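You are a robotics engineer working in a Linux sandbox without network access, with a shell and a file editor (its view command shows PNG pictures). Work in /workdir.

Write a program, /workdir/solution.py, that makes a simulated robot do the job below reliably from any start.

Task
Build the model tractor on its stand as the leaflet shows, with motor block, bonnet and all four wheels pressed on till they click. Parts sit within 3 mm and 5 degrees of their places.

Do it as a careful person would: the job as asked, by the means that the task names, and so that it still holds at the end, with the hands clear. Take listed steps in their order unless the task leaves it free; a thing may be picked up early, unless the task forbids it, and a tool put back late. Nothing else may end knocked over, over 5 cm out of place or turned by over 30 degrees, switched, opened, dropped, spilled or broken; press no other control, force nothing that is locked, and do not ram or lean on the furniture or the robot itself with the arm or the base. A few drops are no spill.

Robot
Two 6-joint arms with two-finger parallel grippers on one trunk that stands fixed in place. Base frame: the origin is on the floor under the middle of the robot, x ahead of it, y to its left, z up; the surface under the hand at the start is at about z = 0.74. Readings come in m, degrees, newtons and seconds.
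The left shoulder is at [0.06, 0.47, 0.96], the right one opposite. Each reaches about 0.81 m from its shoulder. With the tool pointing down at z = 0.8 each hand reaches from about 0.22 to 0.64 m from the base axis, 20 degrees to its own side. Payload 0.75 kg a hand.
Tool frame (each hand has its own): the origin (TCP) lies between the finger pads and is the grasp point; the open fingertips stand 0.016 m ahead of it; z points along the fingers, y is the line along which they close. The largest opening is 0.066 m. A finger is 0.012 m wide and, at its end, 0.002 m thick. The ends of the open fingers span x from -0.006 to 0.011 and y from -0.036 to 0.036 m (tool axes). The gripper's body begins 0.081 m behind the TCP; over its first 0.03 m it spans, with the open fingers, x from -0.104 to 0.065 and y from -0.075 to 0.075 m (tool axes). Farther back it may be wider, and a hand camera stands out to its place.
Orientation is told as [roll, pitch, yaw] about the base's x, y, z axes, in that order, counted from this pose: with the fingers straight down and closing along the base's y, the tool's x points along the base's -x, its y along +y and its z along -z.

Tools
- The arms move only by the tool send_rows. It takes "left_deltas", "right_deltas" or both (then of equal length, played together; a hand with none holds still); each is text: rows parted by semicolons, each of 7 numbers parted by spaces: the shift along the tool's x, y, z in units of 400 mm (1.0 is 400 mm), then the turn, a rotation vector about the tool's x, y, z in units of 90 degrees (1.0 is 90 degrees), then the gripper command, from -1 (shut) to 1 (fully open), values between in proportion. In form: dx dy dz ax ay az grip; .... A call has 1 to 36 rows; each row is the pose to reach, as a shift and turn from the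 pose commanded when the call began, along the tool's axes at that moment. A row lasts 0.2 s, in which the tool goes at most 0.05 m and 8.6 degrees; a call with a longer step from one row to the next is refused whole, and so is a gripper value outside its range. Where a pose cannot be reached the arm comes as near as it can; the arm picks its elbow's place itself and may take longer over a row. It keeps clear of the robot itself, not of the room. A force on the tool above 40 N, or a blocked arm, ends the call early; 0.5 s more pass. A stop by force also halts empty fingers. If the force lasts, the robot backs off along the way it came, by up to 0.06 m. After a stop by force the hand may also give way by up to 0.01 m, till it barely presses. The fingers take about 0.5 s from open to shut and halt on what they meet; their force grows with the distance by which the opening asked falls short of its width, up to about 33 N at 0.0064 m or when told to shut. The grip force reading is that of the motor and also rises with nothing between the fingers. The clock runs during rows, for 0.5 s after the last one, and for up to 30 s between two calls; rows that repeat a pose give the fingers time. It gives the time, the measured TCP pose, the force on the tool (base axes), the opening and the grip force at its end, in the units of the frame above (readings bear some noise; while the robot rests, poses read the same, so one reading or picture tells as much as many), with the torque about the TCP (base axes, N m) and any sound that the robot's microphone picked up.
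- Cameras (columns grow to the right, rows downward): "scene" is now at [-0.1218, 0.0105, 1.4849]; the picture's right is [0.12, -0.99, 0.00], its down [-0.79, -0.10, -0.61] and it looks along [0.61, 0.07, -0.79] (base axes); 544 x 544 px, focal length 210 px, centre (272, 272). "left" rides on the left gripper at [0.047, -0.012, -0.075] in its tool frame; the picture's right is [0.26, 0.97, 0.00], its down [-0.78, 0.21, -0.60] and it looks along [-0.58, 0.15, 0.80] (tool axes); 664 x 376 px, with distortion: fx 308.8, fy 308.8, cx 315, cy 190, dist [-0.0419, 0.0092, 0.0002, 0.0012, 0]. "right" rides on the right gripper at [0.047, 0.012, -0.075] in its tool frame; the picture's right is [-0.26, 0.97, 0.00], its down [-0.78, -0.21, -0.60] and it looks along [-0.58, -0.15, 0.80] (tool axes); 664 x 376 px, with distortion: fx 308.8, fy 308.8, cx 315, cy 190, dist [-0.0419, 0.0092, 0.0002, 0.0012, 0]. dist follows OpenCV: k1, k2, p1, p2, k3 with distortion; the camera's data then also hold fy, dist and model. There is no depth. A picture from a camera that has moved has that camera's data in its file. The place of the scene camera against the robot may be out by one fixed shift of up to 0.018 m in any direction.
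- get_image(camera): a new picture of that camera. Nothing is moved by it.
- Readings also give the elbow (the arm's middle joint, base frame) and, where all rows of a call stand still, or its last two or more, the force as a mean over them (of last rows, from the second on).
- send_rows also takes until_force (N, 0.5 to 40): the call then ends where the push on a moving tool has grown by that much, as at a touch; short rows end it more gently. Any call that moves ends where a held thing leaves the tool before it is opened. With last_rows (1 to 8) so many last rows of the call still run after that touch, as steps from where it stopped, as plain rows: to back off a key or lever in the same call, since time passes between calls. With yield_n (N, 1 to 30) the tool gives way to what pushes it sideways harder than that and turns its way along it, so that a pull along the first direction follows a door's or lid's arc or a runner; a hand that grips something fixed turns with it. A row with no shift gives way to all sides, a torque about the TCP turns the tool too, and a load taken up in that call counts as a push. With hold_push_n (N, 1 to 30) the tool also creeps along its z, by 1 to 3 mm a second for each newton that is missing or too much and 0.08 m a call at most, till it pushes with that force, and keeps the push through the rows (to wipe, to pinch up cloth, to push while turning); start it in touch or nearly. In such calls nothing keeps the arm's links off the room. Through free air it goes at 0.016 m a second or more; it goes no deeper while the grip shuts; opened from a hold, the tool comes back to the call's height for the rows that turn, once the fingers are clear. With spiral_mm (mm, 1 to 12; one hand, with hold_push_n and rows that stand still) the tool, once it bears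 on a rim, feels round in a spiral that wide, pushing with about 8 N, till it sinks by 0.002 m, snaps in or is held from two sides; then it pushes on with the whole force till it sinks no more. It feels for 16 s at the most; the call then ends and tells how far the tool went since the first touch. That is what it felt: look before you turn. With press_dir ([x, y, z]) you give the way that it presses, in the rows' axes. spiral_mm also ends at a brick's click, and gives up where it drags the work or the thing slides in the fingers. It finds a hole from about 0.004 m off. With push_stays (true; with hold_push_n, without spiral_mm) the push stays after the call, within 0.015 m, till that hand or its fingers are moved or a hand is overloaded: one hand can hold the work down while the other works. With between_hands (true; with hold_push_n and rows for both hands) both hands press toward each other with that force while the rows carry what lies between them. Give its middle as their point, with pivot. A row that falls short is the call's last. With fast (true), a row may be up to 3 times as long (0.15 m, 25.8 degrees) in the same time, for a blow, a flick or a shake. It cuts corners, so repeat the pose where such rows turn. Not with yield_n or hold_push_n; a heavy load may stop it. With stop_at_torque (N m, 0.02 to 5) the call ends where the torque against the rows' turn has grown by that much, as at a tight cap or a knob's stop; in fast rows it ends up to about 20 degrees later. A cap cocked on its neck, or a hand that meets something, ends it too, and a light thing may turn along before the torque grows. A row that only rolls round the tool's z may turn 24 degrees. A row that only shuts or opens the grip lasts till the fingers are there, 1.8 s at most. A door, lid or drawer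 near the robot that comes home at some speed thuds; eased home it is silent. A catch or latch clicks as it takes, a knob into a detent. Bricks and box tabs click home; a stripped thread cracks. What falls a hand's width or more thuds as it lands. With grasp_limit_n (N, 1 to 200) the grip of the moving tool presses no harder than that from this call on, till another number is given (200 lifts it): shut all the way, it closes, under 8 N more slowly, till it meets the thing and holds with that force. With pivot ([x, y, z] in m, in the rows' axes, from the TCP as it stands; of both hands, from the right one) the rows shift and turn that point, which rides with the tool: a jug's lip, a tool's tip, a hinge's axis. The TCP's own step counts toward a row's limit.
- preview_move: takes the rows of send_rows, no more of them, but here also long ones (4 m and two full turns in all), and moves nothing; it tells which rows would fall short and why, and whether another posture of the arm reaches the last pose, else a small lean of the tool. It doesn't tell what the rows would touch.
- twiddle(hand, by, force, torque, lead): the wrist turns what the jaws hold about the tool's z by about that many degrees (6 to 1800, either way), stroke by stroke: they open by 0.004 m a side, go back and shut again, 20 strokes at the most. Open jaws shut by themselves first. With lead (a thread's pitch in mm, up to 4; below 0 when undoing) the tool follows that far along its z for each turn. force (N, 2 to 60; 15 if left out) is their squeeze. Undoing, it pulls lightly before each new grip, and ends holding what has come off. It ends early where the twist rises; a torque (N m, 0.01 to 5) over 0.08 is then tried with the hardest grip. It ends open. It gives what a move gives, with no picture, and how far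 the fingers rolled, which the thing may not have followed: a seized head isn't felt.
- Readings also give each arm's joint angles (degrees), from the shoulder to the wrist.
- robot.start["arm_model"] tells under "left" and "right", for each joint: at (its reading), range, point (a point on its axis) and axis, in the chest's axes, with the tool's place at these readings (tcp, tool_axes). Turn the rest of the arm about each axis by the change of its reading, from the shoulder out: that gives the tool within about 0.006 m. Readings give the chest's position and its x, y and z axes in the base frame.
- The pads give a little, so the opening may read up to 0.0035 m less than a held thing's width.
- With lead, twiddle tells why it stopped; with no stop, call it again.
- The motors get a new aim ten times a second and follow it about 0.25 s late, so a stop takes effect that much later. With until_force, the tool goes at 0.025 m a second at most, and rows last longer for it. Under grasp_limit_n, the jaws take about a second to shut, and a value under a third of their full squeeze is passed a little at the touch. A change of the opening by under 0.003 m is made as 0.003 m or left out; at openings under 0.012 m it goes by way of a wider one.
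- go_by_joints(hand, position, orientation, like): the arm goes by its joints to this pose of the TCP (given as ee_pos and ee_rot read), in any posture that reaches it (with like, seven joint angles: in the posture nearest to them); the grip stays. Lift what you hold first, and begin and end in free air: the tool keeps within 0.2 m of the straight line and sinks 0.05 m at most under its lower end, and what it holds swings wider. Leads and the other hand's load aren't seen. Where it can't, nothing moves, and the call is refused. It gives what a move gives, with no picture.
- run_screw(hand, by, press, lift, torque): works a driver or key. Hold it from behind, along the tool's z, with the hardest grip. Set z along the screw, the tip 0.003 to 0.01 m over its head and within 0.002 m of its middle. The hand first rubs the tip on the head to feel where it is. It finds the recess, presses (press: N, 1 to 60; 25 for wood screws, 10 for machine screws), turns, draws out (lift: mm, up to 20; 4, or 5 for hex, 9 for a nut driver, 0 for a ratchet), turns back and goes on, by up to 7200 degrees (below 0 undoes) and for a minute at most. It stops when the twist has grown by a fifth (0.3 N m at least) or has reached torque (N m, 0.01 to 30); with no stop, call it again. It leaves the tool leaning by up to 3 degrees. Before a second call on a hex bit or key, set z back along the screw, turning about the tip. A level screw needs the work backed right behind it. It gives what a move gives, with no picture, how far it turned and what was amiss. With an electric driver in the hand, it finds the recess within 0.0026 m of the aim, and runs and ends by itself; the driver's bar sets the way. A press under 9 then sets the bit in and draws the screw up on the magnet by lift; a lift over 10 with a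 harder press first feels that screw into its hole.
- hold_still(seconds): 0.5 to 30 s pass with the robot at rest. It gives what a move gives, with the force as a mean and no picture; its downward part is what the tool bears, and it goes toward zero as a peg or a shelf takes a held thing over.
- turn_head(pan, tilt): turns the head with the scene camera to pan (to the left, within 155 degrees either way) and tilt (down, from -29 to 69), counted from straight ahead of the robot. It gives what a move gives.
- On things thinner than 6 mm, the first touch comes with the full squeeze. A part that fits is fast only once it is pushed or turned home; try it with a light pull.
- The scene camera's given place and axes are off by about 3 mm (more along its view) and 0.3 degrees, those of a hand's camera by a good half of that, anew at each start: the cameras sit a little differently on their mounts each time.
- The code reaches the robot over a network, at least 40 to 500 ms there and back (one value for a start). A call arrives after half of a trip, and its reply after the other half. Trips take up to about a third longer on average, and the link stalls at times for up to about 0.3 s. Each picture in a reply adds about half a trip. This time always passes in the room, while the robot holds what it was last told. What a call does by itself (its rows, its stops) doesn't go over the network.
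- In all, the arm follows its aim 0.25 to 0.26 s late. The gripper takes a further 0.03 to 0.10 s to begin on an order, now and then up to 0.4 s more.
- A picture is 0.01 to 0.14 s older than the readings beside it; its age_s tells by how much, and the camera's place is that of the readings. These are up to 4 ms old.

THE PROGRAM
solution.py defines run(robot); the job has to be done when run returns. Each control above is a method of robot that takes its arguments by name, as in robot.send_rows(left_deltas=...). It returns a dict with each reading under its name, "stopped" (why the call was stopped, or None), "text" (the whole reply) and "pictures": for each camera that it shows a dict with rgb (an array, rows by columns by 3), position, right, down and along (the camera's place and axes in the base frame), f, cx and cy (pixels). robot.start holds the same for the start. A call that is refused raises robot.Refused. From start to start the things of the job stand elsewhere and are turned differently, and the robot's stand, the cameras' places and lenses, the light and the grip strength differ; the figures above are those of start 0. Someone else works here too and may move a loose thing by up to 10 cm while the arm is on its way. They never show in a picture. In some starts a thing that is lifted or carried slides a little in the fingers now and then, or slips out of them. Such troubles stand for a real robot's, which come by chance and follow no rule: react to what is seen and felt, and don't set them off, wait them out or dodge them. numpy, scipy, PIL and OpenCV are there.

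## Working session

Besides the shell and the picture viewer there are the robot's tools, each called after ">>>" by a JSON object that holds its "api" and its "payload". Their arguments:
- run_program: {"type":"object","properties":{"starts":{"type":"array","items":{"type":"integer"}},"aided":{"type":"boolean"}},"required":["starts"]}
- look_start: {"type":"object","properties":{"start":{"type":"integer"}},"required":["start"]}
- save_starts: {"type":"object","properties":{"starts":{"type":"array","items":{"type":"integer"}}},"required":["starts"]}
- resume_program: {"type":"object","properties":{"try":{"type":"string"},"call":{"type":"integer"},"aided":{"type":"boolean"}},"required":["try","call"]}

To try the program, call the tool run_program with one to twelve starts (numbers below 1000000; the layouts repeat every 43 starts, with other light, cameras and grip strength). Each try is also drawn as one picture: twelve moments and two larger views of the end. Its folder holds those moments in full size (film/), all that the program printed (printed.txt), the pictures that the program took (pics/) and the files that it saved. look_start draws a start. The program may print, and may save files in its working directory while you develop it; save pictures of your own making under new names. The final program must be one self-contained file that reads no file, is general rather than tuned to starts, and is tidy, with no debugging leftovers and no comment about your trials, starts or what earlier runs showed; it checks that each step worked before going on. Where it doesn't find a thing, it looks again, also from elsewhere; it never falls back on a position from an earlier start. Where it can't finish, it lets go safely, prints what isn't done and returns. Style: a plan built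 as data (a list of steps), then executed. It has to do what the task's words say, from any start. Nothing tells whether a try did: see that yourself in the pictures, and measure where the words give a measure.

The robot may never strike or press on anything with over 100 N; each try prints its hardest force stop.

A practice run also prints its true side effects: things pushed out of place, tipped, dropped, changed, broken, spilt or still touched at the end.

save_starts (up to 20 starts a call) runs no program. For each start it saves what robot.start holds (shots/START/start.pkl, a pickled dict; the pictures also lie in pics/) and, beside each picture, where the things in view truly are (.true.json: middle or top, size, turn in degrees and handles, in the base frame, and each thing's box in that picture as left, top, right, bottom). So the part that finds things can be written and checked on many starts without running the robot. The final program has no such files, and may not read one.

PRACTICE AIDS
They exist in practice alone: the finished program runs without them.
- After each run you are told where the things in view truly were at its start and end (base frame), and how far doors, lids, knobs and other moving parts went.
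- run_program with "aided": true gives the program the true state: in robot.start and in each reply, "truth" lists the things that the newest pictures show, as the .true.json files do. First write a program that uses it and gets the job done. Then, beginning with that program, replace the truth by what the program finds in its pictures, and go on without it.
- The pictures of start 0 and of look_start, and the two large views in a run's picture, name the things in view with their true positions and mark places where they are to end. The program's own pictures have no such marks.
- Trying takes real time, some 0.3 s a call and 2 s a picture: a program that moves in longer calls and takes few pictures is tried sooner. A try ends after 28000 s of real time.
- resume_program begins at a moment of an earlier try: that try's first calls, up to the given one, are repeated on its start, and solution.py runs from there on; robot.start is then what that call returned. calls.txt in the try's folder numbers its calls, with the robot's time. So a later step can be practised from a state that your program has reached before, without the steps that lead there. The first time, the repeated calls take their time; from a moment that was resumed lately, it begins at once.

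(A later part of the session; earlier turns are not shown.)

```bash
cd /workdir && cat src/a_geom.py src/b_solids.py
```

```text
"""Builds the model tractor on its stand. Lengths are in mm, poses are 4 x 4 matrices."""
import itertools
from dataclasses import dataclass
from functools import cached_property, lru_cache

import cv2
import numpy as np
from scipy.spatial import ConvexHull
from scipy.spatial.transform import Rotation

# ---------------------------------------------------------------- geometry

X, Y, Z = np.eye(3)


def pose(rotation=np.eye(3), place=(0, 0, 0)):
    matrix = np.eye(4)
    matrix[:3, :3], matrix[:3, 3] = rotation, place
    return matrix


def shift(x=0.0, y=0.0, z=0.0):
    return pose(place=(x, y, z))


def exp_rot(vector):
    return cv2.Rodrigues(np.asarray(vector, float))[0]


def log_rot(rotation):
    return Rotation.from_matrix(rotation[:3, :3]).as_rotvec()


def turn(axis, degrees):
    return pose(exp_rot(np.asarray(axis, float) * np.radians(degrees)))


def inverse(matrix):
    return pose(matrix[:3, :3].T, -matrix[:3, :3].T @ matrix[:3, 3])


def apply(matrix, points):
    return np.asarray(points, float) @ matrix[:3, :3].T + matrix[:3, 3]


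def unit(vectors):
    return vectors / np.maximum(np.linalg.norm(vectors, axis=-1, keepdims=True), 1e-9)


def twist(vector):
    """The pose for a shift and a rotation vector, given as six numbers."""
    return pose(exp_rot(vector[3:6]), vector[:3])


def untwist(matrix):
    return np.r_[matrix[:3, 3], log_rot(matrix)]


def apart(a, b):
    """Distance and angle in degrees between two poses."""
    step = untwist(inverse(a) @ b)
    return np.linalg.norm(step[:3]), np.degrees(np.linalg.norm(step[3:]))


def squared_up(axes, place):
    u, _, v = np.linalg.svd(np.array(axes, float).T)
    return pose(u @ v, place)


def swing(a, b):
    """The shortest turn that takes direction a to direction b."""
    axis = np.cross(a, b)
    if np.linalg.norm(axis) < 1e-9:
        axis = np.cross(a, X if abs(a[0]) < 0.9 else Y) * 1e-6
    return pose(exp_rot(unit(axis) * np.arctan2(np.linalg.norm(np.cross(a, b)), np.dot(a, b))))


def angle(a, b):
    return np.degrees(np.arccos(np.clip(np.dot(unit(a), unit(b)), -1, 1)))


def heading(matrix):
    return np.degrees(np.arctan2(matrix[1, 0], matrix[0, 0]))


def wrap(degrees):
    return (degrees + 180) % 360 - 180




def adjoint(matrix):
    """Carries a twist from the axes of a pose into the axes in which that pose is given."""
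    rotation = matrix[:3, :3]
    return np.block([[rotation, np.cross(matrix[:3, 3], rotation.T).T], [np.zeros((3, 3)), rotation]])


def spread(mm, degrees):
    """The covariance of a twist; each of the two may be one number or three."""
    return np.diag(np.r_[np.broadcast_to(mm, 3), np.radians(np.broadcast_to(degrees, 3))] ** 2)


def moved(matrix, step):
    return shift(*step) @ matrix


def between(a, b, share):
    return a @ twist(untwist(inverse(a) @ b) * share)
# ---------------------------------------------------------------- solid models


@dataclass
class Solid:
    """A convex body lofted through rings of corners and grown by a radius."""
    rings: np.ndarray
    colour: str
    radius: float = 0.0
    creased: bool = True

    def at(self, matrix):
        return Solid(apply(matrix, self.rings), self.colour, self.radius, self.creased)


def box(x0, x1, y0, y1, z0, z1, colour, radius=0.0):
    (x0, x1), (y0, y1), (z0, z1) = [(min(p) + radius, max(p) - radius) for p in ((x0, x1), (y0, y1), (z0, z1))]
    rings = [[(x0, y0, z), (x1, y0, z), (x1, y1, z), (x0, y1, z)] for z in (z0, z1)]
    return Solid(np.array(rings, float), colour, radius, min(x1 - x0, y1 - y0, z1 - z0) + 2 * radius > 1.5)


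def lathe(foot, axis, profile, colour, sides=14):
    """A round body about an axis through foot; profile lists (height, radius)."""
    around = np.arange(sides) * 2 * np.pi / sides
    grow = 2 / (1 + np.cos(np.pi / sides))
    rings = [np.c_[grow * r * np.cos(around), grow * r * np.sin(around), np.full(sides, h)] for h, r in profile]
    thick = abs(profile[-1][0] - profile[0][0]) > 1.5
    return Solid(np.array(rings), colour, 0.0, thick).at(shift(*foot) @ swing(Z, unit(np.array(axis, float))))


def rod(start, end, radius, colour):
    step = np.subtract(end, start).astype(float)
    solid = lathe(start, step, [(0, radius), (np.linalg.norm(step), radius)], colour, 10)
    solid.creased = False
    return solid


def prism(outline, y0, y1, colour, radius=0.0):
    """A convex outline in x and z, drawn out along y."""
    return Solid(np.array([[(x, y, z) for x, z in outline] for y in (y0, y1)], float), colour, radius)


def peg(x, y, z, radius=2.5, height=8.0, axis=Z):
    return lathe((x, y, z), axis, [(0, radius), (height - 2.5, radius), (height, radius * 0.55)], 'steel', 12)


def spot(place, axis, radius, colour, sides=14):
    return lathe(place, axis, [(0, radius), (0.15, radius)], colour, sides)


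class Model:
    """Solids made ready for ray casting and for finding their visible edges."""

    def __init__(self, solids):
        self.solids = solids
        self.planes, ends, sides, owner, count = [], [], [], [], 0
        for index, solid in enumerate(solids):
            rings = solid.rings
            levels, n = rings.shape[:2]
            following = np.roll(rings, -1, 1)
            bands = np.cross(following[1:] - rings[:-1], rings[1:] - following[:-1]).reshape(-1, 3)
            caps = np.cross(rings[[0, -1]], following[[0, -1]]).sum(1)
            normals = unit(np.vstack([bands, caps]))
            middles = np.vstack([(rings[:-1] + following[:-1] + rings[1:] + following[1:]).reshape(-1, 3) / 4,
                                 rings[[0, -1]].mean(1)])
            normals *= np.where(((middles - rings.mean((0, 1))) * normals).sum(1) < 0, -1, 1)[:, None]
            self.planes.append((normals, (normals * middles).sum(1) + solid.radius))
            corner = np.arange(levels * n).reshape(levels, n)
            face = np.vstack([np.full(n, len(bands)), corner[:-1], np.full(n, len(bands) + 1)])
            ends.append(count + np.c_[np.r_[corner.ravel(), corner[:-1].ravel()],
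                                      np.r_[np.roll(corner, -1, 1).ravel(), corner[1:].ravel()]])
            sides.append(normals[np.c_[np.r_[face[:-1].ravel(), corner[:-1].ravel()],
                                       np.r_[face[1:].ravel(), np.roll(corner[:-1], 1, 1).ravel()]]])
            owner.append(np.full(len(ends[-1]), index))
            count += levels * n
        self.corners = np.vstack([s.rings.reshape(-1, 3) for s in solids])
        self.ends, self.sides, self.owner = np.vstack(ends), np.vstack(sides), np.concatenate(owner)
        self.radii = np.array([s.radius for s in solids])
        self.colours = np.array([COLOUR_NAMES.index(s.colour) for s in solids])
        self.creased = (np.array([s.creased for s in solids])[self.owner]
                        & ((self.sides[:, 0] * self.sides[:, 1]).sum(1) < 0.5))
        self.middles = np.array([s.rings.mean((0, 1)) for s in solids])
        self.reaches = self.radii + [np.linalg.norm(s.rings - m, axis=2).max() for s, m in zip(solids, self.middles)]
        self.middle = (self.corners.min(0) + self.corners.max(0)) / 2
        self.reach = np.linalg.norm(self.corners - self.middle, axis=1).max()
        sharp = np.flatnonzero(self.creased)
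        for side in (0, 1):
            beside = (self.corners[self.ends[sharp]].mean(1) - self.sides[sharp, 1 - side] * 0.3
                      + self.sides[sharp, side] * (0.2 + self.radii[self.owner[sharp], None]))
            self.creased[sharp[self.distance(beside) < 0]] = False

    def cast(self, eye, rays, skip=None):
        """Depth, solid and surface normal where each unit ray first meets the model."""
        depth, hit, normal = np.full(len(rays), np.inf), np.full(len(rays), -1), np.zeros((len(rays), 3))
        offsets = self.middles - eye
        near = offsets @ rays.T > np.sqrt(np.maximum((offsets ** 2).sum(1) - self.reaches ** 2, 0))[:, None]
        near[(offsets ** 2).sum(1) < self.reaches ** 2] = True
        if skip is not None:
            near[skip, np.arange(len(rays))] = False
        for index in np.flatnonzero(near.any(1)):
            which = np.flatnonzero(near[index])
            normals, heights = self.planes[index]
            slope = normals @ rays[which].T + 1e-12
            reach = (heights - normals @ eye)[:, None] / slope
            entries = np.where(slope < 0, reach, -np.inf)
            enter = entries.max(0)
            nearer = (enter < np.where(slope > 0, reach, np.inf).min(0)) & (enter > 0) & (enter < depth[which])
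            which = which[nearer]
            depth[which], hit[which], normal[which] = enter[nearer], index, normals[entries[:, nearer].argmax(0)]
        return depth, hit, normal

    def edges(self, eye, spacing):
        """Points on the outlines and creases seen from eye, spacing radians apart, hidden or not."""
        a, b = self.corners[self.ends[:, 0]], self.corners[self.ends[:, 1]]
        sight = (a + b) / 2 - eye
        distance = np.linalg.norm(sight, axis=1)
        facing = np.einsum('eij,ej->ei', self.sides, sight) / distance[:, None]
        outline = (facing[:, 0] < 0) != (facing[:, 1] < 0)
        usable = outline | (self.creased & (facing.max(1) < -0.15))
        length = np.linalg.norm(np.cross(b - a, sight), axis=1) / distance ** 2 * usable
        total = np.cumsum(length)
        marks = np.arange(spacing / 2, total[-1], spacing)
        edge = np.searchsorted(total, marks)
        share = 1 - (total[edge] - marks) / length[edge]
        along = (b - a)[edge]
        points = a[edge] + along * share[:, None]
        bisector = unit(self.sides[edge].sum(1))
        across = unit(np.cross(along, points - eye))
        across *= np.where((across * bisector).sum(1) < 0, -1, 1)[:, None]
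        points += np.where(outline[edge, None], across, bisector) * self.radii[self.owner[edge], None]
        return points, across, outline[edge], edge, share

    def distance(self, points):
        """For each point about how far it lies outside the model (below zero inside)."""
        gaps = np.linalg.norm(points[:, None] - self.middles, axis=2) - self.reaches
        result = np.full(len(points), 15.0)
        for index in np.flatnonzero((gaps < 15).any(0)):
            which = np.flatnonzero(gaps[:, index] < 15)
            normals, heights = self.planes[index]
            result[which] = np.minimum(result[which], (points[which] @ normals.T - heights).max(1))
        return result



    @cached_property
    def shell(self):
        """Points all over the model's surface."""
        a, b = self.corners[self.ends[:, 0]], self.corners[self.ends[:, 1]]
        a, b = (end + unit(self.sides.sum(1)) * self.radii[self.owner, None] for end in (a, b))
        edges = np.vstack([np.linspace(p, q, 2 + int(np.linalg.norm(q - p) / 2.5)) for p, q in zip(a, b)])
        axes = [np.arange(low + 1, high, 4.0) for low, high in zip(edges.min(0), edges.max(0))]
        grid = np.array(np.meshgrid(*axes)).reshape(3, -1).T
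        points = np.vstack([edges[self.distance(edges) > -0.5], grid[abs(self.distance(grid) + 2) < 2]])
        return points[np.unique(np.rint(points / 2), axis=0, return_index=True)[1]]
```

```bash
cd /workdir && cat src/c0_colours.py src/c1_models.py
```

```text
# ---------------------------------------------------------------- what the things look like

# Log brightness, log red over green and log green over blue against the table's white: mean and spread of each.
COLOURS = {
    'blue': (-0.75, 0.45, -0.09, 0.06, -0.26, 0.07),
    'frame': (-0.75, 0.50, 0.00, 0.035, -0.05, 0.045),
    'black': (-1.35, 0.45, 0.04, 0.07, 0.00, 0.08),
    'steel': (-0.60, 0.60, 0.02, 0.15, 0.00, 0.12),
    'teal': (-0.85, 0.45, -0.85, 0.33, -0.05, 0.09),
    'grey': (-0.55, 0.40, 0.03, 0.045, 0.00, 0.07),
    'cream': (-0.35, 0.40, 0.10, 0.05, 0.25, 0.08),
    'yellow': (-0.60, 0.45, 0.29, 0.10, 0.90, 0.25),
    'brown': (-1.05, 0.40, 0.50, 0.12, 0.27, 0.11),
    'red': (-0.85, 0.35, 0.85, 0.18, 0.55, 0.20),
    'copper': (-1.00, 0.50, 0.55, 0.20, 0.45, 0.25),
    'orange': (-0.60, 0.40, 0.50, 0.20, 0.65, 0.30),
    'bars': (-1.10, 0.70, 0.12, 0.10, 0.20, 0.18),
    'pipe': (-0.70, 0.35, 0.06, 0.07, 0.07, 0.11),
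    'table': (-0.05, 0.35, 0.00, 0.025, 0.00, 0.035),
    'wood': (-0.18, 0.35, 0.15, 0.035, 0.24, 0.055),
}
COLOUR_NAMES = list(COLOURS)
COLOUR_MEANS = np.array(list(COLOURS.values()), np.float32)[:, 0::2]
COLOUR_SPREADS = np.array(list(COLOURS.values()), np.float32)[:, 1::2]


COLOUR_PEAKS = (COLOUR_SPREADS[-1].prod() / COLOUR_SPREADS.prod(1)) ** 0.25


# ---------------------------------------------------------------- the kit
# The tractor's axes: x to its front, y to its left, z up from the table under the middle of the stand.
# Each part has its origin on its socket face and goes on along its own -z.

SIDES = (1, -1)


def slab(x0, x1, half_width, z0, z1, colour, radius=0.0):
    return box(x0, x1, -half_width, half_width, z0, z1, colour, radius)


def socket(x, y, radius=2.7):
    return spot((x, y, 0), -Z, radius, 'black', 10)


def tube(points, radius, colour):
    return [rod(a, b, radius, colour) for a, b in zip(points, points[1:])]


def chassis():
    solids = [slab(-105.0, 105.0, 62.0, 0, 8.0, 'blue', 0.4), slab(-9, 75.9, 12.9, 52.8, 66.0, 'frame', 1),
              slab(73, 96.5, 12.0, 48.6, 56.0, 'frame', 0.8), slab(-93.3, -8.7, 15.2, 52.1, 80.2, 'frame', 2.8),
              slab(-105.4, -93, 4.8, 56.0, 59.0, 'black', 0.5), slab(54.3, 62.3, 33.0, 44.0, 52.0, 'frame', 0.8),
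              peg(5.0, 0, 66), peg(41.0, 0, 66, 4.0), peg(-54.6, 0, 80), peg(-66.6, 0, 80)]
    for x in (-61.0, 26.0):
        solids += [lathe((x, 0, 8), Z, [(0, 11.3), (4.8, 6.0)], 'steel', 20), rod((x, 0, 12), (x, 0, 53), 5.8, 'steel')]
    for side in SIDES:
        out = side * Y
        solids += [box(-75.0, -47.0, side * 13, side * 34.7, 74.3, 80.2, 'frame', 0.8),
                   box(-32.8, -8.4, side * 15, side * 32.5, 57.5, 59.9, 'black', 0.4),
                   lathe((-61, 0, 66), out, [(15, 10.7), (35.0, 8.0)], 'frame', 18),
                   lathe((-61, 0, 66), out, [(35, 6.0), (37.3, 6.0)], 'steel', 18),
                   lathe((58.3, 0, 48), out, [(32, 5.9), (34.3, 5.9)], 'steel', 18),
                   peg(-61, side * 37.3, 66, 3, 17.2, out), peg(58.3, side * 34.3, 48, 3, 11.3, out)]
        solids += [peg(x, side * y, z) for x, y, z in ((64.3, 7.1, 66), (87.7, 6.6, 56), (-20.0, 6.8, 80),
                                                       (-86.3, 9.1, 80), (-69.1, 27.3, 80), (-53.0, 27.3, 80))]
    return solids


def motor():
    solids = [slab(-28.8, 28.8, 11.9, 0, 22.0, 'grey', 1.2), slab(-26.6, 26.6, 9.7, 20, 30.0, 'grey', 1.2),
              peg(15.0, 0, 30, 3.0), peg(-15.0, 0, 30, 2.0), socket(18, 0, 4.1), socket(-18, 0),
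              rod((-20.8, 11.8, 19.1), (20.8, 11.8, 19.1), 2.1, 'copper'),
              rod((-23.7, 11.2, 7.0), (-8.0, 11.2, 7.0), 3.0, 'black'), rod((15.9, 11.3, 3.1), (15.9, 11.3, 12.4), 2.7, 'cream')]
    return solids + [rod((x, 11.8, 19), (x, 11.8, 25.2), 1.5, 'copper') for x in np.linspace(-19.3, 19.3, 4)]


def grille():
    solids = [slab(-7.7, 7.7, 15.0, 0, 30.0, 'cream', 1.2), slab(7.5, 8.6, 11.8, 3.2, 27.2, 'bars')]
    for side in SIDES:
        solids += [lathe((0, side * 18.2, 21.0), X, [(2.2, 0.7), (5.4, 3.3), (8.1, 3.6)], 'black'), socket(0, side * 7.1)]
    return solids


COLUMN = shift(-4.9, 0, 30) @ turn(Y, -24.2) @ shift(z=6.1)


def dash():
    column = [lathe((0, 0, 0), Z, [(-8, 4.1), (0, 4.1)], 'black'), peg(0, 0, 0)]
    return [slab(-9.9, 9.9, 14.9, 0, 30.0, 'teal', 1.8), slab(-10.3, -9.9, 11.9, 17.2, 26.8, 'bars'),
            lathe((4.6, -8.7, 30), Z, [(0, 2.0), (1.6, 2.0)], 'steel'), socket(0, 6.8), socket(0, -6.8),
            *(solid.at(COLUMN) for solid in column)]


def bonnet():
    def section(x, half_width, height, radius):
        shoulder = [(x, half_width - radius + radius * np.cos(t), height - radius + radius * np.sin(t))
                    for t in np.radians([0, 30, 60, 90])]
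        half = [(x, half_width, 0)] + shoulder
        return half + [(x, -y, z) for x, y, z in half[::-1]]

    sections = [section(-40.5, 16.0, 14.0, 5.6), section(34.0, 16.0, 14.0, 5.6), section(37.3, 15.5, 13.2, 5.6),
                section(39.7, 14.2, 11.0, 4.5), section(40.5, 12.4, 8.0, 2.8)]
    stripes = [box(-36.0, 32.0, side * 15.9, side * 16.4, 3.0, 5.5, 'cream') for side in SIDES]
    return [Solid(np.array(sections, float), 'teal'), peg(-16.3, -4.6, 14), peg(18.7, 4.6, 14),
            socket(6.5, 0, 3.2), socket(-23.5, 0, 2.2), *stripes]


def wheel(radius, width, rim, bevel):
    tread = [(0, radius - bevel), (bevel, radius), (width - bevel, radius), (width, radius - bevel)]
    return [lathe((0, 0, 0), Z, tread, 'black', 36), spot((0, 0, 0), -Z, rim, 'cream', 28),
            spot((0, 0, width), Z, rim, 'cream', 28), spot((0, 0, -0.2), -Z, 3.1, 'black')]


def rear_wheel():
    return wheel(41.8, 21.0, 27.0, 4.0)


def front_wheel():
    return wheel(23.9, 13.0, 15.5, 2.6)


def ballast():
    plates = [box(-8.9, 8.9, y - 2.3, y + 2.3, 0, 17.8, 'yellow', 0.6) for y in np.linspace(-14.7, 14.7, 6)]
    return plates + [slab(-8.2, 8.2, 16, 0, 16.2, 'yellow'), socket(0, 6.6), socket(0, -6.6)]


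def seat():
    back = slab(-2.5, 2.5, 13.8, 0, 17.0, 'brown', 1.9).at(shift(-12.3, 0, 18.0) @ turn(Y, -2.6))
    return [slab(-11.4, 11.4, 7.9, 0, 12.5, 'black', 0.8), slab(-13.1, 13.2, 15.0, 12.5, 18.6, 'brown', 2.5), back,
            socket(6, 0), socket(-6, 0)]


def mudguard():
    outer, inner = ([(r * np.sin(t), r * np.cos(t) - 13.8) for t in np.radians(np.linspace(-35.5, 35.5, 9))]
                    for r in (48.2, 46.6))
    roof = [prism([inner[i], outer[i], outer[i + 1], inner[i + 1]], 7.1, 24.6, 'teal') for i in range(8)]
    return [box(-13.9, 13.9, -7.1, 7.1, 0, 14.6, 'teal', 1), prism(inner + [(12.5, 0), (-12.5, 0)], 7.1, 8.9, 'teal'),
            lathe((0, 15.7, 34.4), Z, [(0, 1.9), (1.6, 1.9)], 'orange'), socket(8, 0), socket(-8, 0), *roof]


def roll_bar():
    half = [(16.1, 10), (16.1, 34.0), (21.6, 46.5), (21.6, 70.8), (19.8, 75.2), (15.4, 77.0)]
    points = [(0, y, z) for y, z in half] + [(0, -y, z) for y, z in half[::-1]]
    return [slab(-5.0, 5.0, 19.1, 0, 10.8, 'black', 0.6), *tube(points, 2.8, 'black')]


def steering_wheel():
    rim = [(14.7 * np.cos(t), 14.7 * np.sin(t), 15.4) for t in np.linspace(0, 2 * np.pi, 19)]
    return [lathe((0, 0, 0), Z, [(0, 4.9), (11.7, 4.9)], 'black', 16), *tube(rim, 1.5, 'black')]


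def air_cleaner():
    return [lathe((0, 0, 0), Z, [(0, 5.8), (15.2, 5.8)], 'red', 18), socket(0, 0),
            lathe((0, 0, 0), Z, [(15.1, 7.9), (20.4, 7.9), (21.4, 5.5), (22.0, 2)], 'red', 18)]


def exhaust():
    return [lathe((0, 0, 0), Z, [(0, 6.1), (27.4, 6.1), (30.9, 2.5)], 'pipe', 16),
            lathe((0, 0, 0), Z, [(30.9, 2.5), (47.6, 2.5)], 'pipe'), socket(0, 0)]


def fingers(gap):
    """Both fingers in the tool's axes."""
    tip, middle, root = ([(x0, inner, z), (x1, inner, z), (x1, outer, z), (x0, outer, z)] for z, x0, x1, inner, outer in
                         ((16.4, -2.0, 8.0, 0, 1.7), (-30, -18.5, 17.6, 4.5, 21.3), (-70, -33.0, 26.1, 8.3, 34.5)))
    finger = [Solid(np.array([tip, middle]), 'black'), Solid(np.array([middle, root]), 'black'),
              lathe((15.2, 6, -53.2), Y, [(0, 13.3), (18.9, 13.3)], 'black', 16)]
    return [solid.at(np.diag([1, side, 1, 1]) @ shift(y=gap / 2)) for side in SIDES for solid in finger]


def hand(gap):
    """Fingers, rail, camera, motor housing and wrist."""
    return fingers(gap) + [slab(-36, 36, 78, -135, -70, 'black'), slab(25, 68, 28, -92, -60, 'black'),
                           slab(-108, -30, 35, -160, -81, 'black'), slab(-38, 38, 38, -240, -130, 'black')]
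```

```bash
cd /workdir && cat src/d_vision.py
```

```text
# ---------------------------------------------------------------- pictures

TABLE, BOARD = 740.0, 749.0


class Picture:
    """A camera picture with its lens, its colours measured against white, and where it was taken from."""

    def __init__(self, data):
        self.rgb = np.asarray(data['rgb'], np.float32)
        self.height, self.width = self.rgb.shape[:2]
        self.focal = data['f']
        self.matrix = np.array([[data['f'], 0, data['cx']], [0, data.get('fy', data['f']), data['cy']], [0, 0, 1.0]])
        self.lens = np.array(data.get('dist', np.zeros(5)), float)
        self.read_pose = squared_up([data['right'], data['down'], data['along']], np.array(data['position']) * 1000)
        self.pose = self.read_pose
        self.white = np.full(3, 200.0, np.float32)
        self.fingers = np.full((self.height, self.width), np.inf, np.float32)

    def project(self, points):
        """Pixels of points given in the camera's axes."""
        flat = points[..., :2] / np.maximum(points[..., 2:], 1.0)
        x, y = flat[..., 0], flat[..., 1]
        k1, k2, p1, p2, k3 = self.lens
        r = np.minimum(x * x + y * y, 3.0)
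        swell = 1 + r * (k1 + r * (k2 + r * k3))
        bent = np.stack([x * swell + 2 * p1 * x * y + p2 * (r + 2 * x * x),
                         y * swell + 2 * p2 * x * y + p1 * (r + 2 * y * y)], -1)
        return bent * self.matrix.diagonal()[:2] + self.matrix[:2, 2]

    def rays(self, pixels):
        flat = cv2.undistortPoints(np.asarray(pixels, float).reshape(-1, 1, 2), self.matrix, self.lens)[:, 0]
        return unit(np.c_[flat, np.ones(len(flat))])

    def shows(self, pixels, distance=1000.0, margin=3):
        """Which pixels lie in the picture and, at that distance, are not behind the fingers."""
        u = np.clip(np.rint(pixels[..., 0]).astype(int), 0, self.width - 1)
        v = np.clip(np.rint(pixels[..., 1]).astype(int), 0, self.height - 1)
        inside = (u >= margin) & (u < self.width - margin) & (v >= margin) & (v < self.height - margin)
        return inside & (self.fingers[v, u] > distance)

    def pixels_of(self, points):
        return self.project(apply(inverse(self.pose), points))

    def ground(self, pixels, height=TABLE):
        """Where the rays through these pixels meet a level plane."""
        rays = self.rays(pixels) @ self.pose[:3, :3].T
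        return self.pose[:3, 3] + rays * ((height - self.pose[2, 3]) / np.minimum(rays[:, 2:], -0.01))

    def grid(self, step):
        return np.mgrid[step // 2:self.height:step, step // 2:self.width:step][::-1].transpose(1, 2, 0)

    def sample(self, pixels):
        return cv2.remap(self.rgb, pixels.astype(np.float32), None, cv2.INTER_LINEAR, borderMode=cv2.BORDER_REPLICATE)

    def tones(self, rgb):
        """Log brightness and two log colour ratios against white."""
        r, g, b = np.moveaxis(np.log((rgb + 6) / (self.white + 6) + 0.03), -1, 0)
        return np.stack([(r + g + b) / 3, r - g, g - b], -1)


def likeness(tones, colours):
    """From 0 to 1: how well tones fit the colours with these indices."""
    miss = (tones - COLOUR_MEANS[colours]) / COLOUR_SPREADS[colours]
    return (1 + (miss * miss).sum(-1) / 8) ** -3


@dataclass
class Edges:
    """Visible edge points of a model, in its own axes, with the colours on either side."""
    points: np.ndarray
    across: np.ndarray
    inner: np.ndarray
    outer: np.ndarray
    trust: np.ndarray
    source: tuple


def visible_edges(picture, model, in_camera, others=(), spacing=3.0):
    """others: (model, pose in the camera) of things that may hide the model or lie behind it."""
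    eye = inverse(in_camera)[:3, 3]
    points, across, outline, edge, share = model.edges(eye, spacing / picture.focal)
    seen = apply(in_camera, points)
    keep = picture.shows(picture.project(seen), np.linalg.norm(seen, axis=1) - 1.5) & (seen[:, 2] > 25)
    points, across, outline, edge, share = (a[keep] for a in (points, across, outline, edge, share))
    owner = model.owner[edge]
    rays = points + across * 0.2 - eye
    distance = np.linalg.norm(rays, axis=1)
    rays = unit(rays)
    depth, hit, normal = model.cast(eye, rays, owner)
    inner, outer = model.colours[owner], np.where(hit < 0, -1, model.colours[hit])
    for other, other_in_camera in others:
        relative = inverse(other_in_camera) @ in_camera
        other_depth, other_hit, _ = other.cast(apply(relative, eye), rays @ relative[:3, :3].T)
        outer = np.where(other_depth < depth, other.colours[other_hit], outer)
        depth = np.minimum(depth, other_depth)
    outer = np.where(outline, outer, inner)
    flush = np.einsum('eij,ej->ei', model.sides[edge], normal).max(1) > 0.9
    seam = outline & (outer == inner) & (depth < distance + 1.5) & flush
    keep = (depth > distance - 0.8 - model.radii[owner]) & ~seam
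    trust = np.where(outer == inner, np.where(outline, 0.5, 0.35), 1.0)
    return Edges(points[keep], across[keep], inner[keep], outer[keep], trust[keep], (edge[keep], share[keep]))


def match_edges(picture, edges, in_camera, span):
    """Seeks each edge within span pixels across itself. Gives the offsets, their worth and their Jacobian."""
    seen = apply(in_camera, edges.points)
    pixels = picture.project(seen)
    nudged = [picture.project(seen + axis * 0.01) for axis in in_camera[:3, :3].T]
    moves = (np.stack(nudged, -1) - pixels[..., None]) / 0.01
    sight = unit(edges.points - inverse(in_camera)[:3, 3])
    along = unit(np.einsum('nij,nj->ni', moves, np.cross(sight, edges.across)))
    normal = along[:, ::-1] * [1, -1]
    normal *= np.sign(np.einsum('ni,nij,nj->n', normal, moves, edges.across))[:, None]
    steps = np.arange(-span - 3, span + 4)
    line = pixels[:, None] + normal[:, None] * steps[:, None]
    rgb = sum(picture.sample(line + along[:, None] * side) for side in (-1.2, 0, 1.2)) / 3
    slope = np.linalg.norm(rgb[:, 2:] - rgb[:, :-2], axis=2)[:, 1:-1]
    before, here, after = slope[:, :-2], slope[:, 1:-1], slope[:, 2:]
    fine = 0.5 * (before - after) / np.minimum(before - 2 * here + after, -1e-6)
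    offsets = steps[3:-3] + np.clip(fine, -0.5, 0.5)
    contrast = here / (rgb[:, 3:-3].mean(2) + 40)
    worth = contrast ** 2 / (contrast ** 2 + 0.15 ** 2) * ((here >= before) & (here > after))
    tones = picture.tones(rgb)
    inside = likeness(tones, edges.inner[:, None])
    outside = np.where(edges.outer[:, None] < 0, 1 - 0.8 * inside, likeness(tones, edges.outer[:, None]))
    worth *= (0.1 + 0.9 * np.sqrt(inside[:, 1:-5])) * (0.1 + 0.9 * np.sqrt(outside[:, 5:-1]))
    worth *= picture.shows(line[:, 3:-3], np.linalg.norm(seen, axis=1)[:, None] - 1.5)
    best = (worth * np.exp(-(offsets / span) ** 2)).argmax(1)
    rows = np.arange(len(best))
    gradient = np.einsum('ni,nij->nj', normal, moves)
    return offsets[rows, best], worth[rows, best], np.c_[gradient, np.cross(edges.points, gradient)]




@dataclass
class Fit:
    """A model's pose in the camera, how firmly the edges hold it, and the share of them that was found."""
    in_camera: np.ndarray
    information: np.ndarray
    support: float
    edges: int


def fit_edges(picture, model, expected, covariance, spans, start=None, others=()):
    """Draws the model onto the picture's edges, held toward the expected pose by the covariance."""
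    fit = Fit(expected if start is None else start, np.zeros((6, 6)), 0.0, 0)
    prior = np.linalg.inv(covariance)
    for span in spans:
        edges = visible_edges(picture, model, fit.in_camera, others)
        if len(edges.points) < 8:
            return Fit(fit.in_camera, np.zeros((6, 6)), 0.0, 0)
        offsets, worth, jacobian = match_edges(picture, edges, fit.in_camera, span)
        worth = worth * edges.trust
        pull = prior @ untwist(inverse(fit.in_camera) @ expected)
        step = np.zeros(6)
        for pass_number in range(1, 6):
            weights = worth / (1 + ((offsets - jacobian @ step) / max(0.8, span / pass_number)) ** 2) ** 2
            weights *= 2 / np.sqrt(1 + weights.sum() / 4)
            information = (jacobian.T * weights) @ jacobian
            step = np.linalg.solve(information + prior + spread(0.1, 60), (jacobian.T * weights) @ offsets + pull)
        found = worth * np.exp(-(offsets - jacobian @ step) ** 2 / 1.5)
        fit = Fit(fit.in_camera @ twist(step), information, found.sum() / edges.trust.sum(), len(worth))
    return fit


# ---------------------------------------------------------------- searching a picture


def edge_field(image, scale):
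    """Edge strength from 0 to 1 as a vector at twice the edge's angle."""
    across, down = (cv2.Sobel(image, cv2.CV_32F, dx, 1 - dx, scale=0.25) for dx in (1, 0))
    strength = (across * across + down * down).sum(2) + scale ** 2
    return np.dstack([(across * across - down * down).sum(2), 2 * (across * down).sum(2)]) / strength[..., None]


class Window:
    """The picture round one line of sight, as evidence for each colour and for edges."""

    def __init__(self, picture, centre, half_width, cell):
        self.axes, self.cell = swing(Z, unit(centre)), cell
        self.half, self.pitch = int(half_width / cell), cell / np.linalg.norm(centre)
        steps = np.arange(-self.half, self.half + 1) * self.pitch
        self.rays = apply(self.axes, unit(np.dstack([*np.meshgrid(steps, steps), np.ones((len(steps),) * 2)])))
        pixels = picture.project(self.rays * 1000)
        blurred = cv2.GaussianBlur(picture.rgb, (0, 0), max(0.5, 0.45 * self.pitch * picture.focal))
        rgb = cv2.remap(blurred, pixels.astype(np.float32), None, cv2.INTER_LINEAR)
        shown = cv2.erode(picture.shows(pixels, np.linalg.norm(centre)).astype(np.float32), None)[..., None]
        fits = likeness(picture.tones(rgb)[:, :, None], np.arange(len(COLOURS))) * COLOUR_PEAKS
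        self.evidence = (np.log((fits + 0.02) / (fits[..., -2:].max(2, keepdims=True) + 0.02)) * shown).astype(np.float32)
        self.edges = cv2.GaussianBlur(edge_field(np.log(rgb + 40), 0.15) * shown, (0, 0), 0.7)

    def match(self, model, in_camera, slide=True):
        """The best score for the model, slid across the window if asked, and its pose there."""
        middle = apply(in_camera, model.middle)
        reach = min(self.half, int(model.reach / np.linalg.norm(middle) / self.pitch) + 3) if slide else self.half
        if slide:
            in_camera = swing(unit(middle), self.axes[:3, 2]) @ in_camera
        rays = self.rays[self.half - reach:self.half + reach + 1, self.half - reach:self.half + reach + 1]
        _, hit, normal = model.cast(inverse(in_camera)[:3, 3], rays.reshape(-1, 3) @ in_camera[:3, :3])
        colour = np.where(hit < 0, -1, model.colours[hit]).reshape(rays.shape[:2])
        used = np.unique(model.colours)
        layers = (colour[..., None] == used).astype(np.float32)
        drawing = np.dstack([layers, 0.25 * normal.reshape(rays.shape) * (colour[..., None] >= 0)]).astype(np.float32)
        template = np.dstack([layers * self.cell ** 2, edge_field(drawing, 0.4) * self.cell * 12])
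        image = np.dstack([self.evidence[..., used], self.edges])
        scores = sum(cv2.matchTemplate(image[..., i], template[..., i], cv2.TM_CCORR) for i in range(image.shape[2]))
        row, column = np.unravel_index(scores.argmax(), scores.shape)
        return scores.max(), swing(self.axes[:3, 2], self.rays[row + reach, column + reach]) @ in_camera
```

```bash
cd /workdir && cat src/e_arms.py
```

```text
# ---------------------------------------------------------------- the arms


def about(axis, radians):
    c, s = np.cos(radians), np.sin(radians)
    return np.array([[[1, 0, 0], [0, c, -s], [0, s, c]], [[c, 0, s], [0, 1, 0], [-s, 0, c]],
                     [[c, -s, 0], [s, c, 0], [0, 0, 1]]][axis])


class Linkage:
    """An arm's geometry: waist, shoulder, elbow and a wrist of three joints. Angles are in radians."""
    JOINTS = ((2, -1), (1, 1), (1, 1), (0, -1), (1, 1), (0, -1))
    DRIVEN = [0, 1, 3, 4, 5, 6]
    FLANGE = np.array([-Z, Y, X]).T

    def __init__(self, model, chest):
        points = apply(chest, np.array(model['point']) * 1000)
        tool = chest @ squared_up(model['tool_axes'], np.array(model['tcp']) * 1000)
        self.shoulder = points[1]
        self.upper, self.fore, self.hand = np.linalg.norm(np.diff([*points[[1, 3, 5]], tool[:3, 3]], axis=0), axis=1)
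        room = np.radians(np.array(model['range']) - np.array(model['at'])[:, None])[self.DRIVEN]
        axes = np.array(model['axis'])[self.DRIVEN] @ chest[:3, :3].T
        room *= np.sign((self.motion(self.angles(tool))[1][3:].T * axes).sum(1))[:, None]
        self.lowest, self.highest = np.sort(self.angles(tool)[:, None] + room).T

    def tool(self, angles):
        return self.motion(angles)[0]

    def motion(self, angles):
        """The tool's pose, and how it shifts and turns in the base frame with each joint."""
        rotation, place, axes, pivots = np.eye(3), self.shoulder, [], []
        for (axis, sign), value, length in zip(self.JOINTS, angles, (0, self.upper, self.fore, 0, 0, self.hand)):
            axes.append(rotation[:, axis] * sign)
            pivots.append(place)
            rotation = rotation @ about(axis, sign * value)
            place = place + rotation[:, 0] * length
        return pose(rotation @ self.FLANGE, place), np.c_[np.cross(axes, place - pivots), axes].T

    def stretch(self, tool):
        return np.linalg.norm(tool[:3, 3] - self.hand * tool[:3, 2] - self.shoulder)

    def angles(self, tool):
        x, y, z = tool[:3, 3] - self.hand * tool[:3, 2] - self.shoulder
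        a, b = self.upper, self.fore
        bend = np.arccos(np.clip((x * x + y * y + z * z - a * a - b * b) / (2 * a * b), -1, 1))
        waist = -np.arctan2(y, x)
        lift = -np.arctan2(z, np.hypot(x, y)) - np.arctan2(b * np.sin(bend), a + b * np.cos(bend))
        n = (about(2, -waist) @ about(1, lift + bend)).T @ tool[:3, :3] @ self.FLANGE.T
        return np.array([waist, lift, bend, -np.arctan2(n[1, 0], -n[2, 0]),
                         np.arccos(np.clip(n[0, 0], -1, 1)), -np.arctan2(n[0, 1], n[0, 2])])

    def reaches(self, tool):
        angles = self.angles(tool)
        return (200 < self.stretch(tool) < self.upper + self.fore - 14 and angles[4] > 0.2
                and (angles > self.lowest + 0.14).all() and (angles < self.highest - 0.14).all())


# ---------------------------------------------------------------- what the robot believes


class Belief:
    """A Kalman filter over the arms' errors, the cameras' mounts and the poses of the things."""
    SIZE = 180

    def __init__(self):
        self.members = []
        self.covariance = np.zeros((self.SIZE, self.SIZE))

    def enrol(self, member, covariance):
        first = self.members[-1].slot.stop if self.members else 0
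        member.belief, member.slot = self, slice(first, first + len(covariance))
        self.members.append(member)
        self.covariance[member.slot, member.slot] = covariance

    def rewrite(self, slot, rows, noise):
        """Makes one member's error a linear function of all errors, plus fresh noise."""
        change = np.eye(self.SIZE)
        change[slot] = rows
        self.covariance = change @ self.covariance @ change.T
        self.covariance[slot, slot] += noise

    def relation(self, viewer, frame):
        """The pose of frame in viewer, its covariance and how it depends on all errors."""
        (viewer_pose, viewer_rows), (frame_pose, frame_rows) = viewer.linearised(), frame.linearised()
        relative = inverse(viewer_pose) @ frame_pose
        rows = frame_rows - adjoint(inverse(relative)) @ viewer_rows
        return relative, rows @ self.covariance @ rows.T + spread(0.05, 0.03), rows

    def absorb(self, viewer, frame, fit):
        """Takes in a fit that was made against the relation of these two."""
        expected, prior, rows = self.relation(viewer, frame)
        gain = self.covariance @ rows.T @ np.linalg.inv(prior)
        posterior = np.linalg.inv(np.linalg.inv(prior) + fit.information)
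        self.covariance = self.covariance - gain @ (prior - posterior) @ gain.T
        self.covariance = (self.covariance + self.covariance.T) / 2
        corrections = gain @ untwist(inverse(expected) @ fit.in_camera)
        for member in self.members:
            member.correct(corrections[member.slot])


class Frame:
    """An estimated pose that rides on a parent (an arm or another frame) or stands on the table."""

    def __init__(self, belief, parent, local, covariance):
        self.parent, self.local = parent, local
        belief.enrol(self, covariance)

    @property
    def pose(self):
        return self.parent.pose @ self.local if self.parent else self.local

    def linearised(self):
        rows = np.zeros((6, Belief.SIZE))
        if self.parent:
            rows = adjoint(inverse(self.local)) @ self.parent.linearised()[1]
        rows[:, self.slot] += np.eye(6)
        return self.pose, rows

    def correct(self, step):
        self.local = self.local @ twist(step)

    def own(self, covariance, axes):
        """A covariance that is given in other axes, in the frame's own."""
        carry = adjoint(inverse(self.pose) @ axes)
        return carry @ covariance @ carry.T

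    def loosen(self, covariance, axes):
        self.belief.covariance[self.slot, self.slot] += self.own(covariance, axes)

    def restart(self, parent, local, covariance, axes):
        self.parent, self.local = parent, local
        self.belief.rewrite(self.slot, 0, self.own(covariance, axes))

    def hand_to(self, parent):
        """The frame stays where it is and rides on another parent from now on."""
        where, rows = self.linearised()
        self.parent, self.local = parent, inverse(parent.pose) @ where if parent else where
        if parent:
            rows = rows - adjoint(inverse(self.local)) @ parent.linearised()[1]
        self.belief.rewrite(self.slot, rows, 0)


# ---------------------------------------------------------------- the robot

WIDEST = 66.0


def read_tool(readings, name):
    rotation = Rotation.from_euler('xyz', readings[name + '_ee_rot'], degrees=True).as_matrix()
    return pose(rotation @ np.diag([-1.0, 1, -1]), np.array(readings[name + '_ee_pos']) * 1000)


@lru_cache(maxsize=None)
def finger_model(gap):
    return Model(fingers(gap))


@lru_cache(maxsize=None)
def hand_model(gap):
    return Model(hand(gap))


class Arm(Linkage):
    """One arm. Its true joint angles are the read ones plus a fixed offset and a wobble that changes with posture."""
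    OFFSET = np.radians([1.0, 1.0, 1.0, 3.5, 3.5, 3.5])
    WOBBLE = np.radians([0.06, 0.12, 0.15, 0.3, 0.3, 0.3])
    TRAIL = np.radians([[0.08, 0.4, 0.45, 0.15, 0.05, 0.1], [-0.08, -1.3, -0.2, -0.15, -0.25, -0.1]])

    def __init__(self, name, start, belief):
        super().__init__(start['arm_model'][name], squared_up(start['chest axes'], np.array(start['chest position']) * 1000))
        self.name, self.side = name, np.sign(self.shoulder[1])
        self.aim, self.aim_exact = read_tool(start, name), True
        self.read = self.angles(self.aim)
        self.errors, self.lag, self.trim = np.zeros((2, 6)), np.zeros(6), np.zeros(6)
        self.opening, self.cast = WIDEST, np.array([1.03, 1.0, 0.96])
        belief.enrol(self, np.diag(np.r_[self.OFFSET, self.WOBBLE] ** 2))
        self.camera = Frame(belief, self, inverse(self.aim) @ Picture(start['pictures'][name]).read_pose, spread(1.7, 0.18))
        self.update(start)

    @property
    def joints(self):
        return self.read + self.errors.sum(0)

    @property
    def pose(self):
        return self.tool(self.joints)

    def linearised(self):
        tool, jacobian = self.motion(self.joints)
        rows = np.zeros((6, Belief.SIZE))
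        rows[:, self.slot] = np.tile(np.kron(np.eye(2), tool[:3, :3].T) @ jacobian, 2)
        return tool, rows

    def correct(self, step):
        self.errors += step.reshape(2, 6)

    def update(self, readings):
        read = self.angles(read_tool(readings, self.name))
        kept = np.exp(-abs(read - self.read).sum())
        wobble = slice(self.slot.start + 6, self.slot.stop)
        self.belief.rewrite(wobble, np.eye(Belief.SIZE)[wobble] * kept, np.diag(self.WOBBLE ** 2) * (1 - kept ** 2))
        self.errors[1] *= kept
        self.read, self.gap = read, readings[self.name + '_finger_gap'] * 1000
        self.force = np.array(readings[self.name + '_ft_force'])

    def orders_for(self, path):
        """The joint angles to command for a path: friction makes each joint trail by the way that it turns."""
        orders = []
        for before, joints in zip([self.joints] + path, path):
            turning = np.clip((joints - before) / 0.008, -1, 1)
            self.lag = self.lag + abs(turning) * (np.where(turning > 0, *self.TRAIL) - self.lag)
            orders.append(joints - self.errors.sum(0) + self.lag + self.trim)
        return orders

    def rows(self, aims):
        steps = [untwist(inverse(self.aim) @ aim) / ([400] * 3 + [np.pi / 2] * 3) for aim in aims]
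        return '; '.join(' '.join(f'{value:.6f}' for value in (*step, self.opening / WIDEST * 2 - 1)) for step in steps)

    def aims_through(self, orders, pace):
        """Commanded poses, one a row, along a path in joint space; pace is the longest step in mm."""
        aims, before = [], self.angles(self.aim)
        for order in orders:
            samples = [self.tool(joints) for joints in np.linspace(before, order, 5)]
            mm, degrees = 4 * np.max([apart(a, b) for a, b in zip(samples, samples[1:])], axis=0)
            count = max(1, int(np.ceil(max(mm / pace, degrees / 7.5, abs(order - before).max() / 0.2))))
            aims += [self.tool(joints) for joints in np.linspace(before, order, count + 1)[1:]]
            before = order
        return aims


class Rig:
    """The robot's controls, with the book-keeping that they need."""

    def __init__(self, robot):
        self.robot, self.belief, self.heard = robot, Belief(), ''
        self.arms = self.left, self.right = [Arm(name, robot.start, self.belief) for name in ('left', 'right')]

    def other(self, arm):
        return self.right if arm is self.left else self.left

    def note(self, reply):
        for arm in self.arms:
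            arm.update(reply)
        self.reply = reply
        return reply['stopped']

    def play(self, paths, **options):
        """Sends commanded poses, given for each arm that is to move. True if the motion was stopped."""
        length = max(map(len, paths.values()))
        paths = {arm: aims + aims[-1:] * (length - len(aims)) for arm, aims in paths.items()}
        for first in range(0, length, 36):
            pieces = {arm: aims[first:first + 36] for arm, aims in paths.items()}
            stopped = self.note(self.robot.send_rows(**{arm.name + '_deltas': arm.rows(aims) for arm, aims in pieces.items()},
                                                     **options))
            for arm, aims in pieces.items():
                if stopped:
                    line = [between(a, b, share) for a, b in zip([arm.aim] + aims, aims) for share in np.arange(0, 1, 0.1)]
                    reached = arm.tool(arm.read)[:3, 3]
                    arm.aim, arm.aim_exact = min(line, key=lambda aim: np.linalg.norm(aim[:3, 3] - reached)), False
                else:
                    arm.aim = aims[-1]
            if stopped:
                return True
        return False

    def follow(self, arm, path, pace=42.0, **options):
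        """Moves through a list of true joint angles."""
        return self.play({arm: arm.aims_through(arm.orders_for(path), pace)}, **options)

    def grip(self, arm, opening):
        arm.opening = min(opening, WIDEST)
        self.play({arm: [arm.aim]})

    def resync(self, arm):
        """After a stop the commanded pose is known only roughly; an absolute move in free air makes it exact."""
        if not arm.aim_exact:
            angles = Rotation.from_matrix(arm.aim[:3, :3] @ np.diag([-1.0, 1, -1])).as_euler('xyz', degrees=True)
            arm.aim_exact = not self.note(self.robot.go_by_joints(
                hand=arm.name, position=list(arm.aim[:3, 3] / 1000), orientation=list(angles)))

    def picture(self, arm):
        return self.develop(arm, Picture(self.robot.get_image(camera=arm.name)['pictures'][arm.name]))

    def develop(self, arm, picture):
        """Gives a picture its pose, the fingers' place in it and the table's white."""
        picture.pose, mount = arm.camera.pose, arm.camera.local
        grid = picture.grid(2)
        rays = picture.rays(grid) @ mount[:3, :3].T
        depth = finger_model(round(arm.gap, 1)).cast(mount[:3, 3], rays)[0].reshape(grid.shape[:2]).astype(np.float32)
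        picture.fingers = cv2.erode(cv2.resize(depth, picture.rgb.shape[1::-1], interpolation=cv2.INTER_NEAREST),
                                    np.ones((5, 5)))
        grid = picture.grid(6).reshape(-1, 2)
        x, y, _ = picture.ground(grid).T
        column, row = grid[picture.shows(grid) & (x > 260) & (x < 660) & (abs(y) < 480)].T
        if len(row) > 50:
            rgb = cv2.blur(picture.rgb, (3, 3))[row, column]
            red = rgb[:, 0] / arm.cast[0]
            picture.white = (arm.cast * np.percentile(red[red > 0.5 * np.percentile(red, 93)], 60)).astype(np.float32)
            bright, red_over_green, green_over_blue = picture.tones(rgb).T
            table = rgb[(bright > -0.25) & (abs(red_over_green) < 0.08) & (abs(green_over_blue) < 0.1) & (rgb.max(1) < 250)]
            if len(table) > 100:
                arm.cast += (np.median(table / table[:, 1:2], axis=0) - arm.cast) * len(table) / (len(table) + 1000)
        return picture
```

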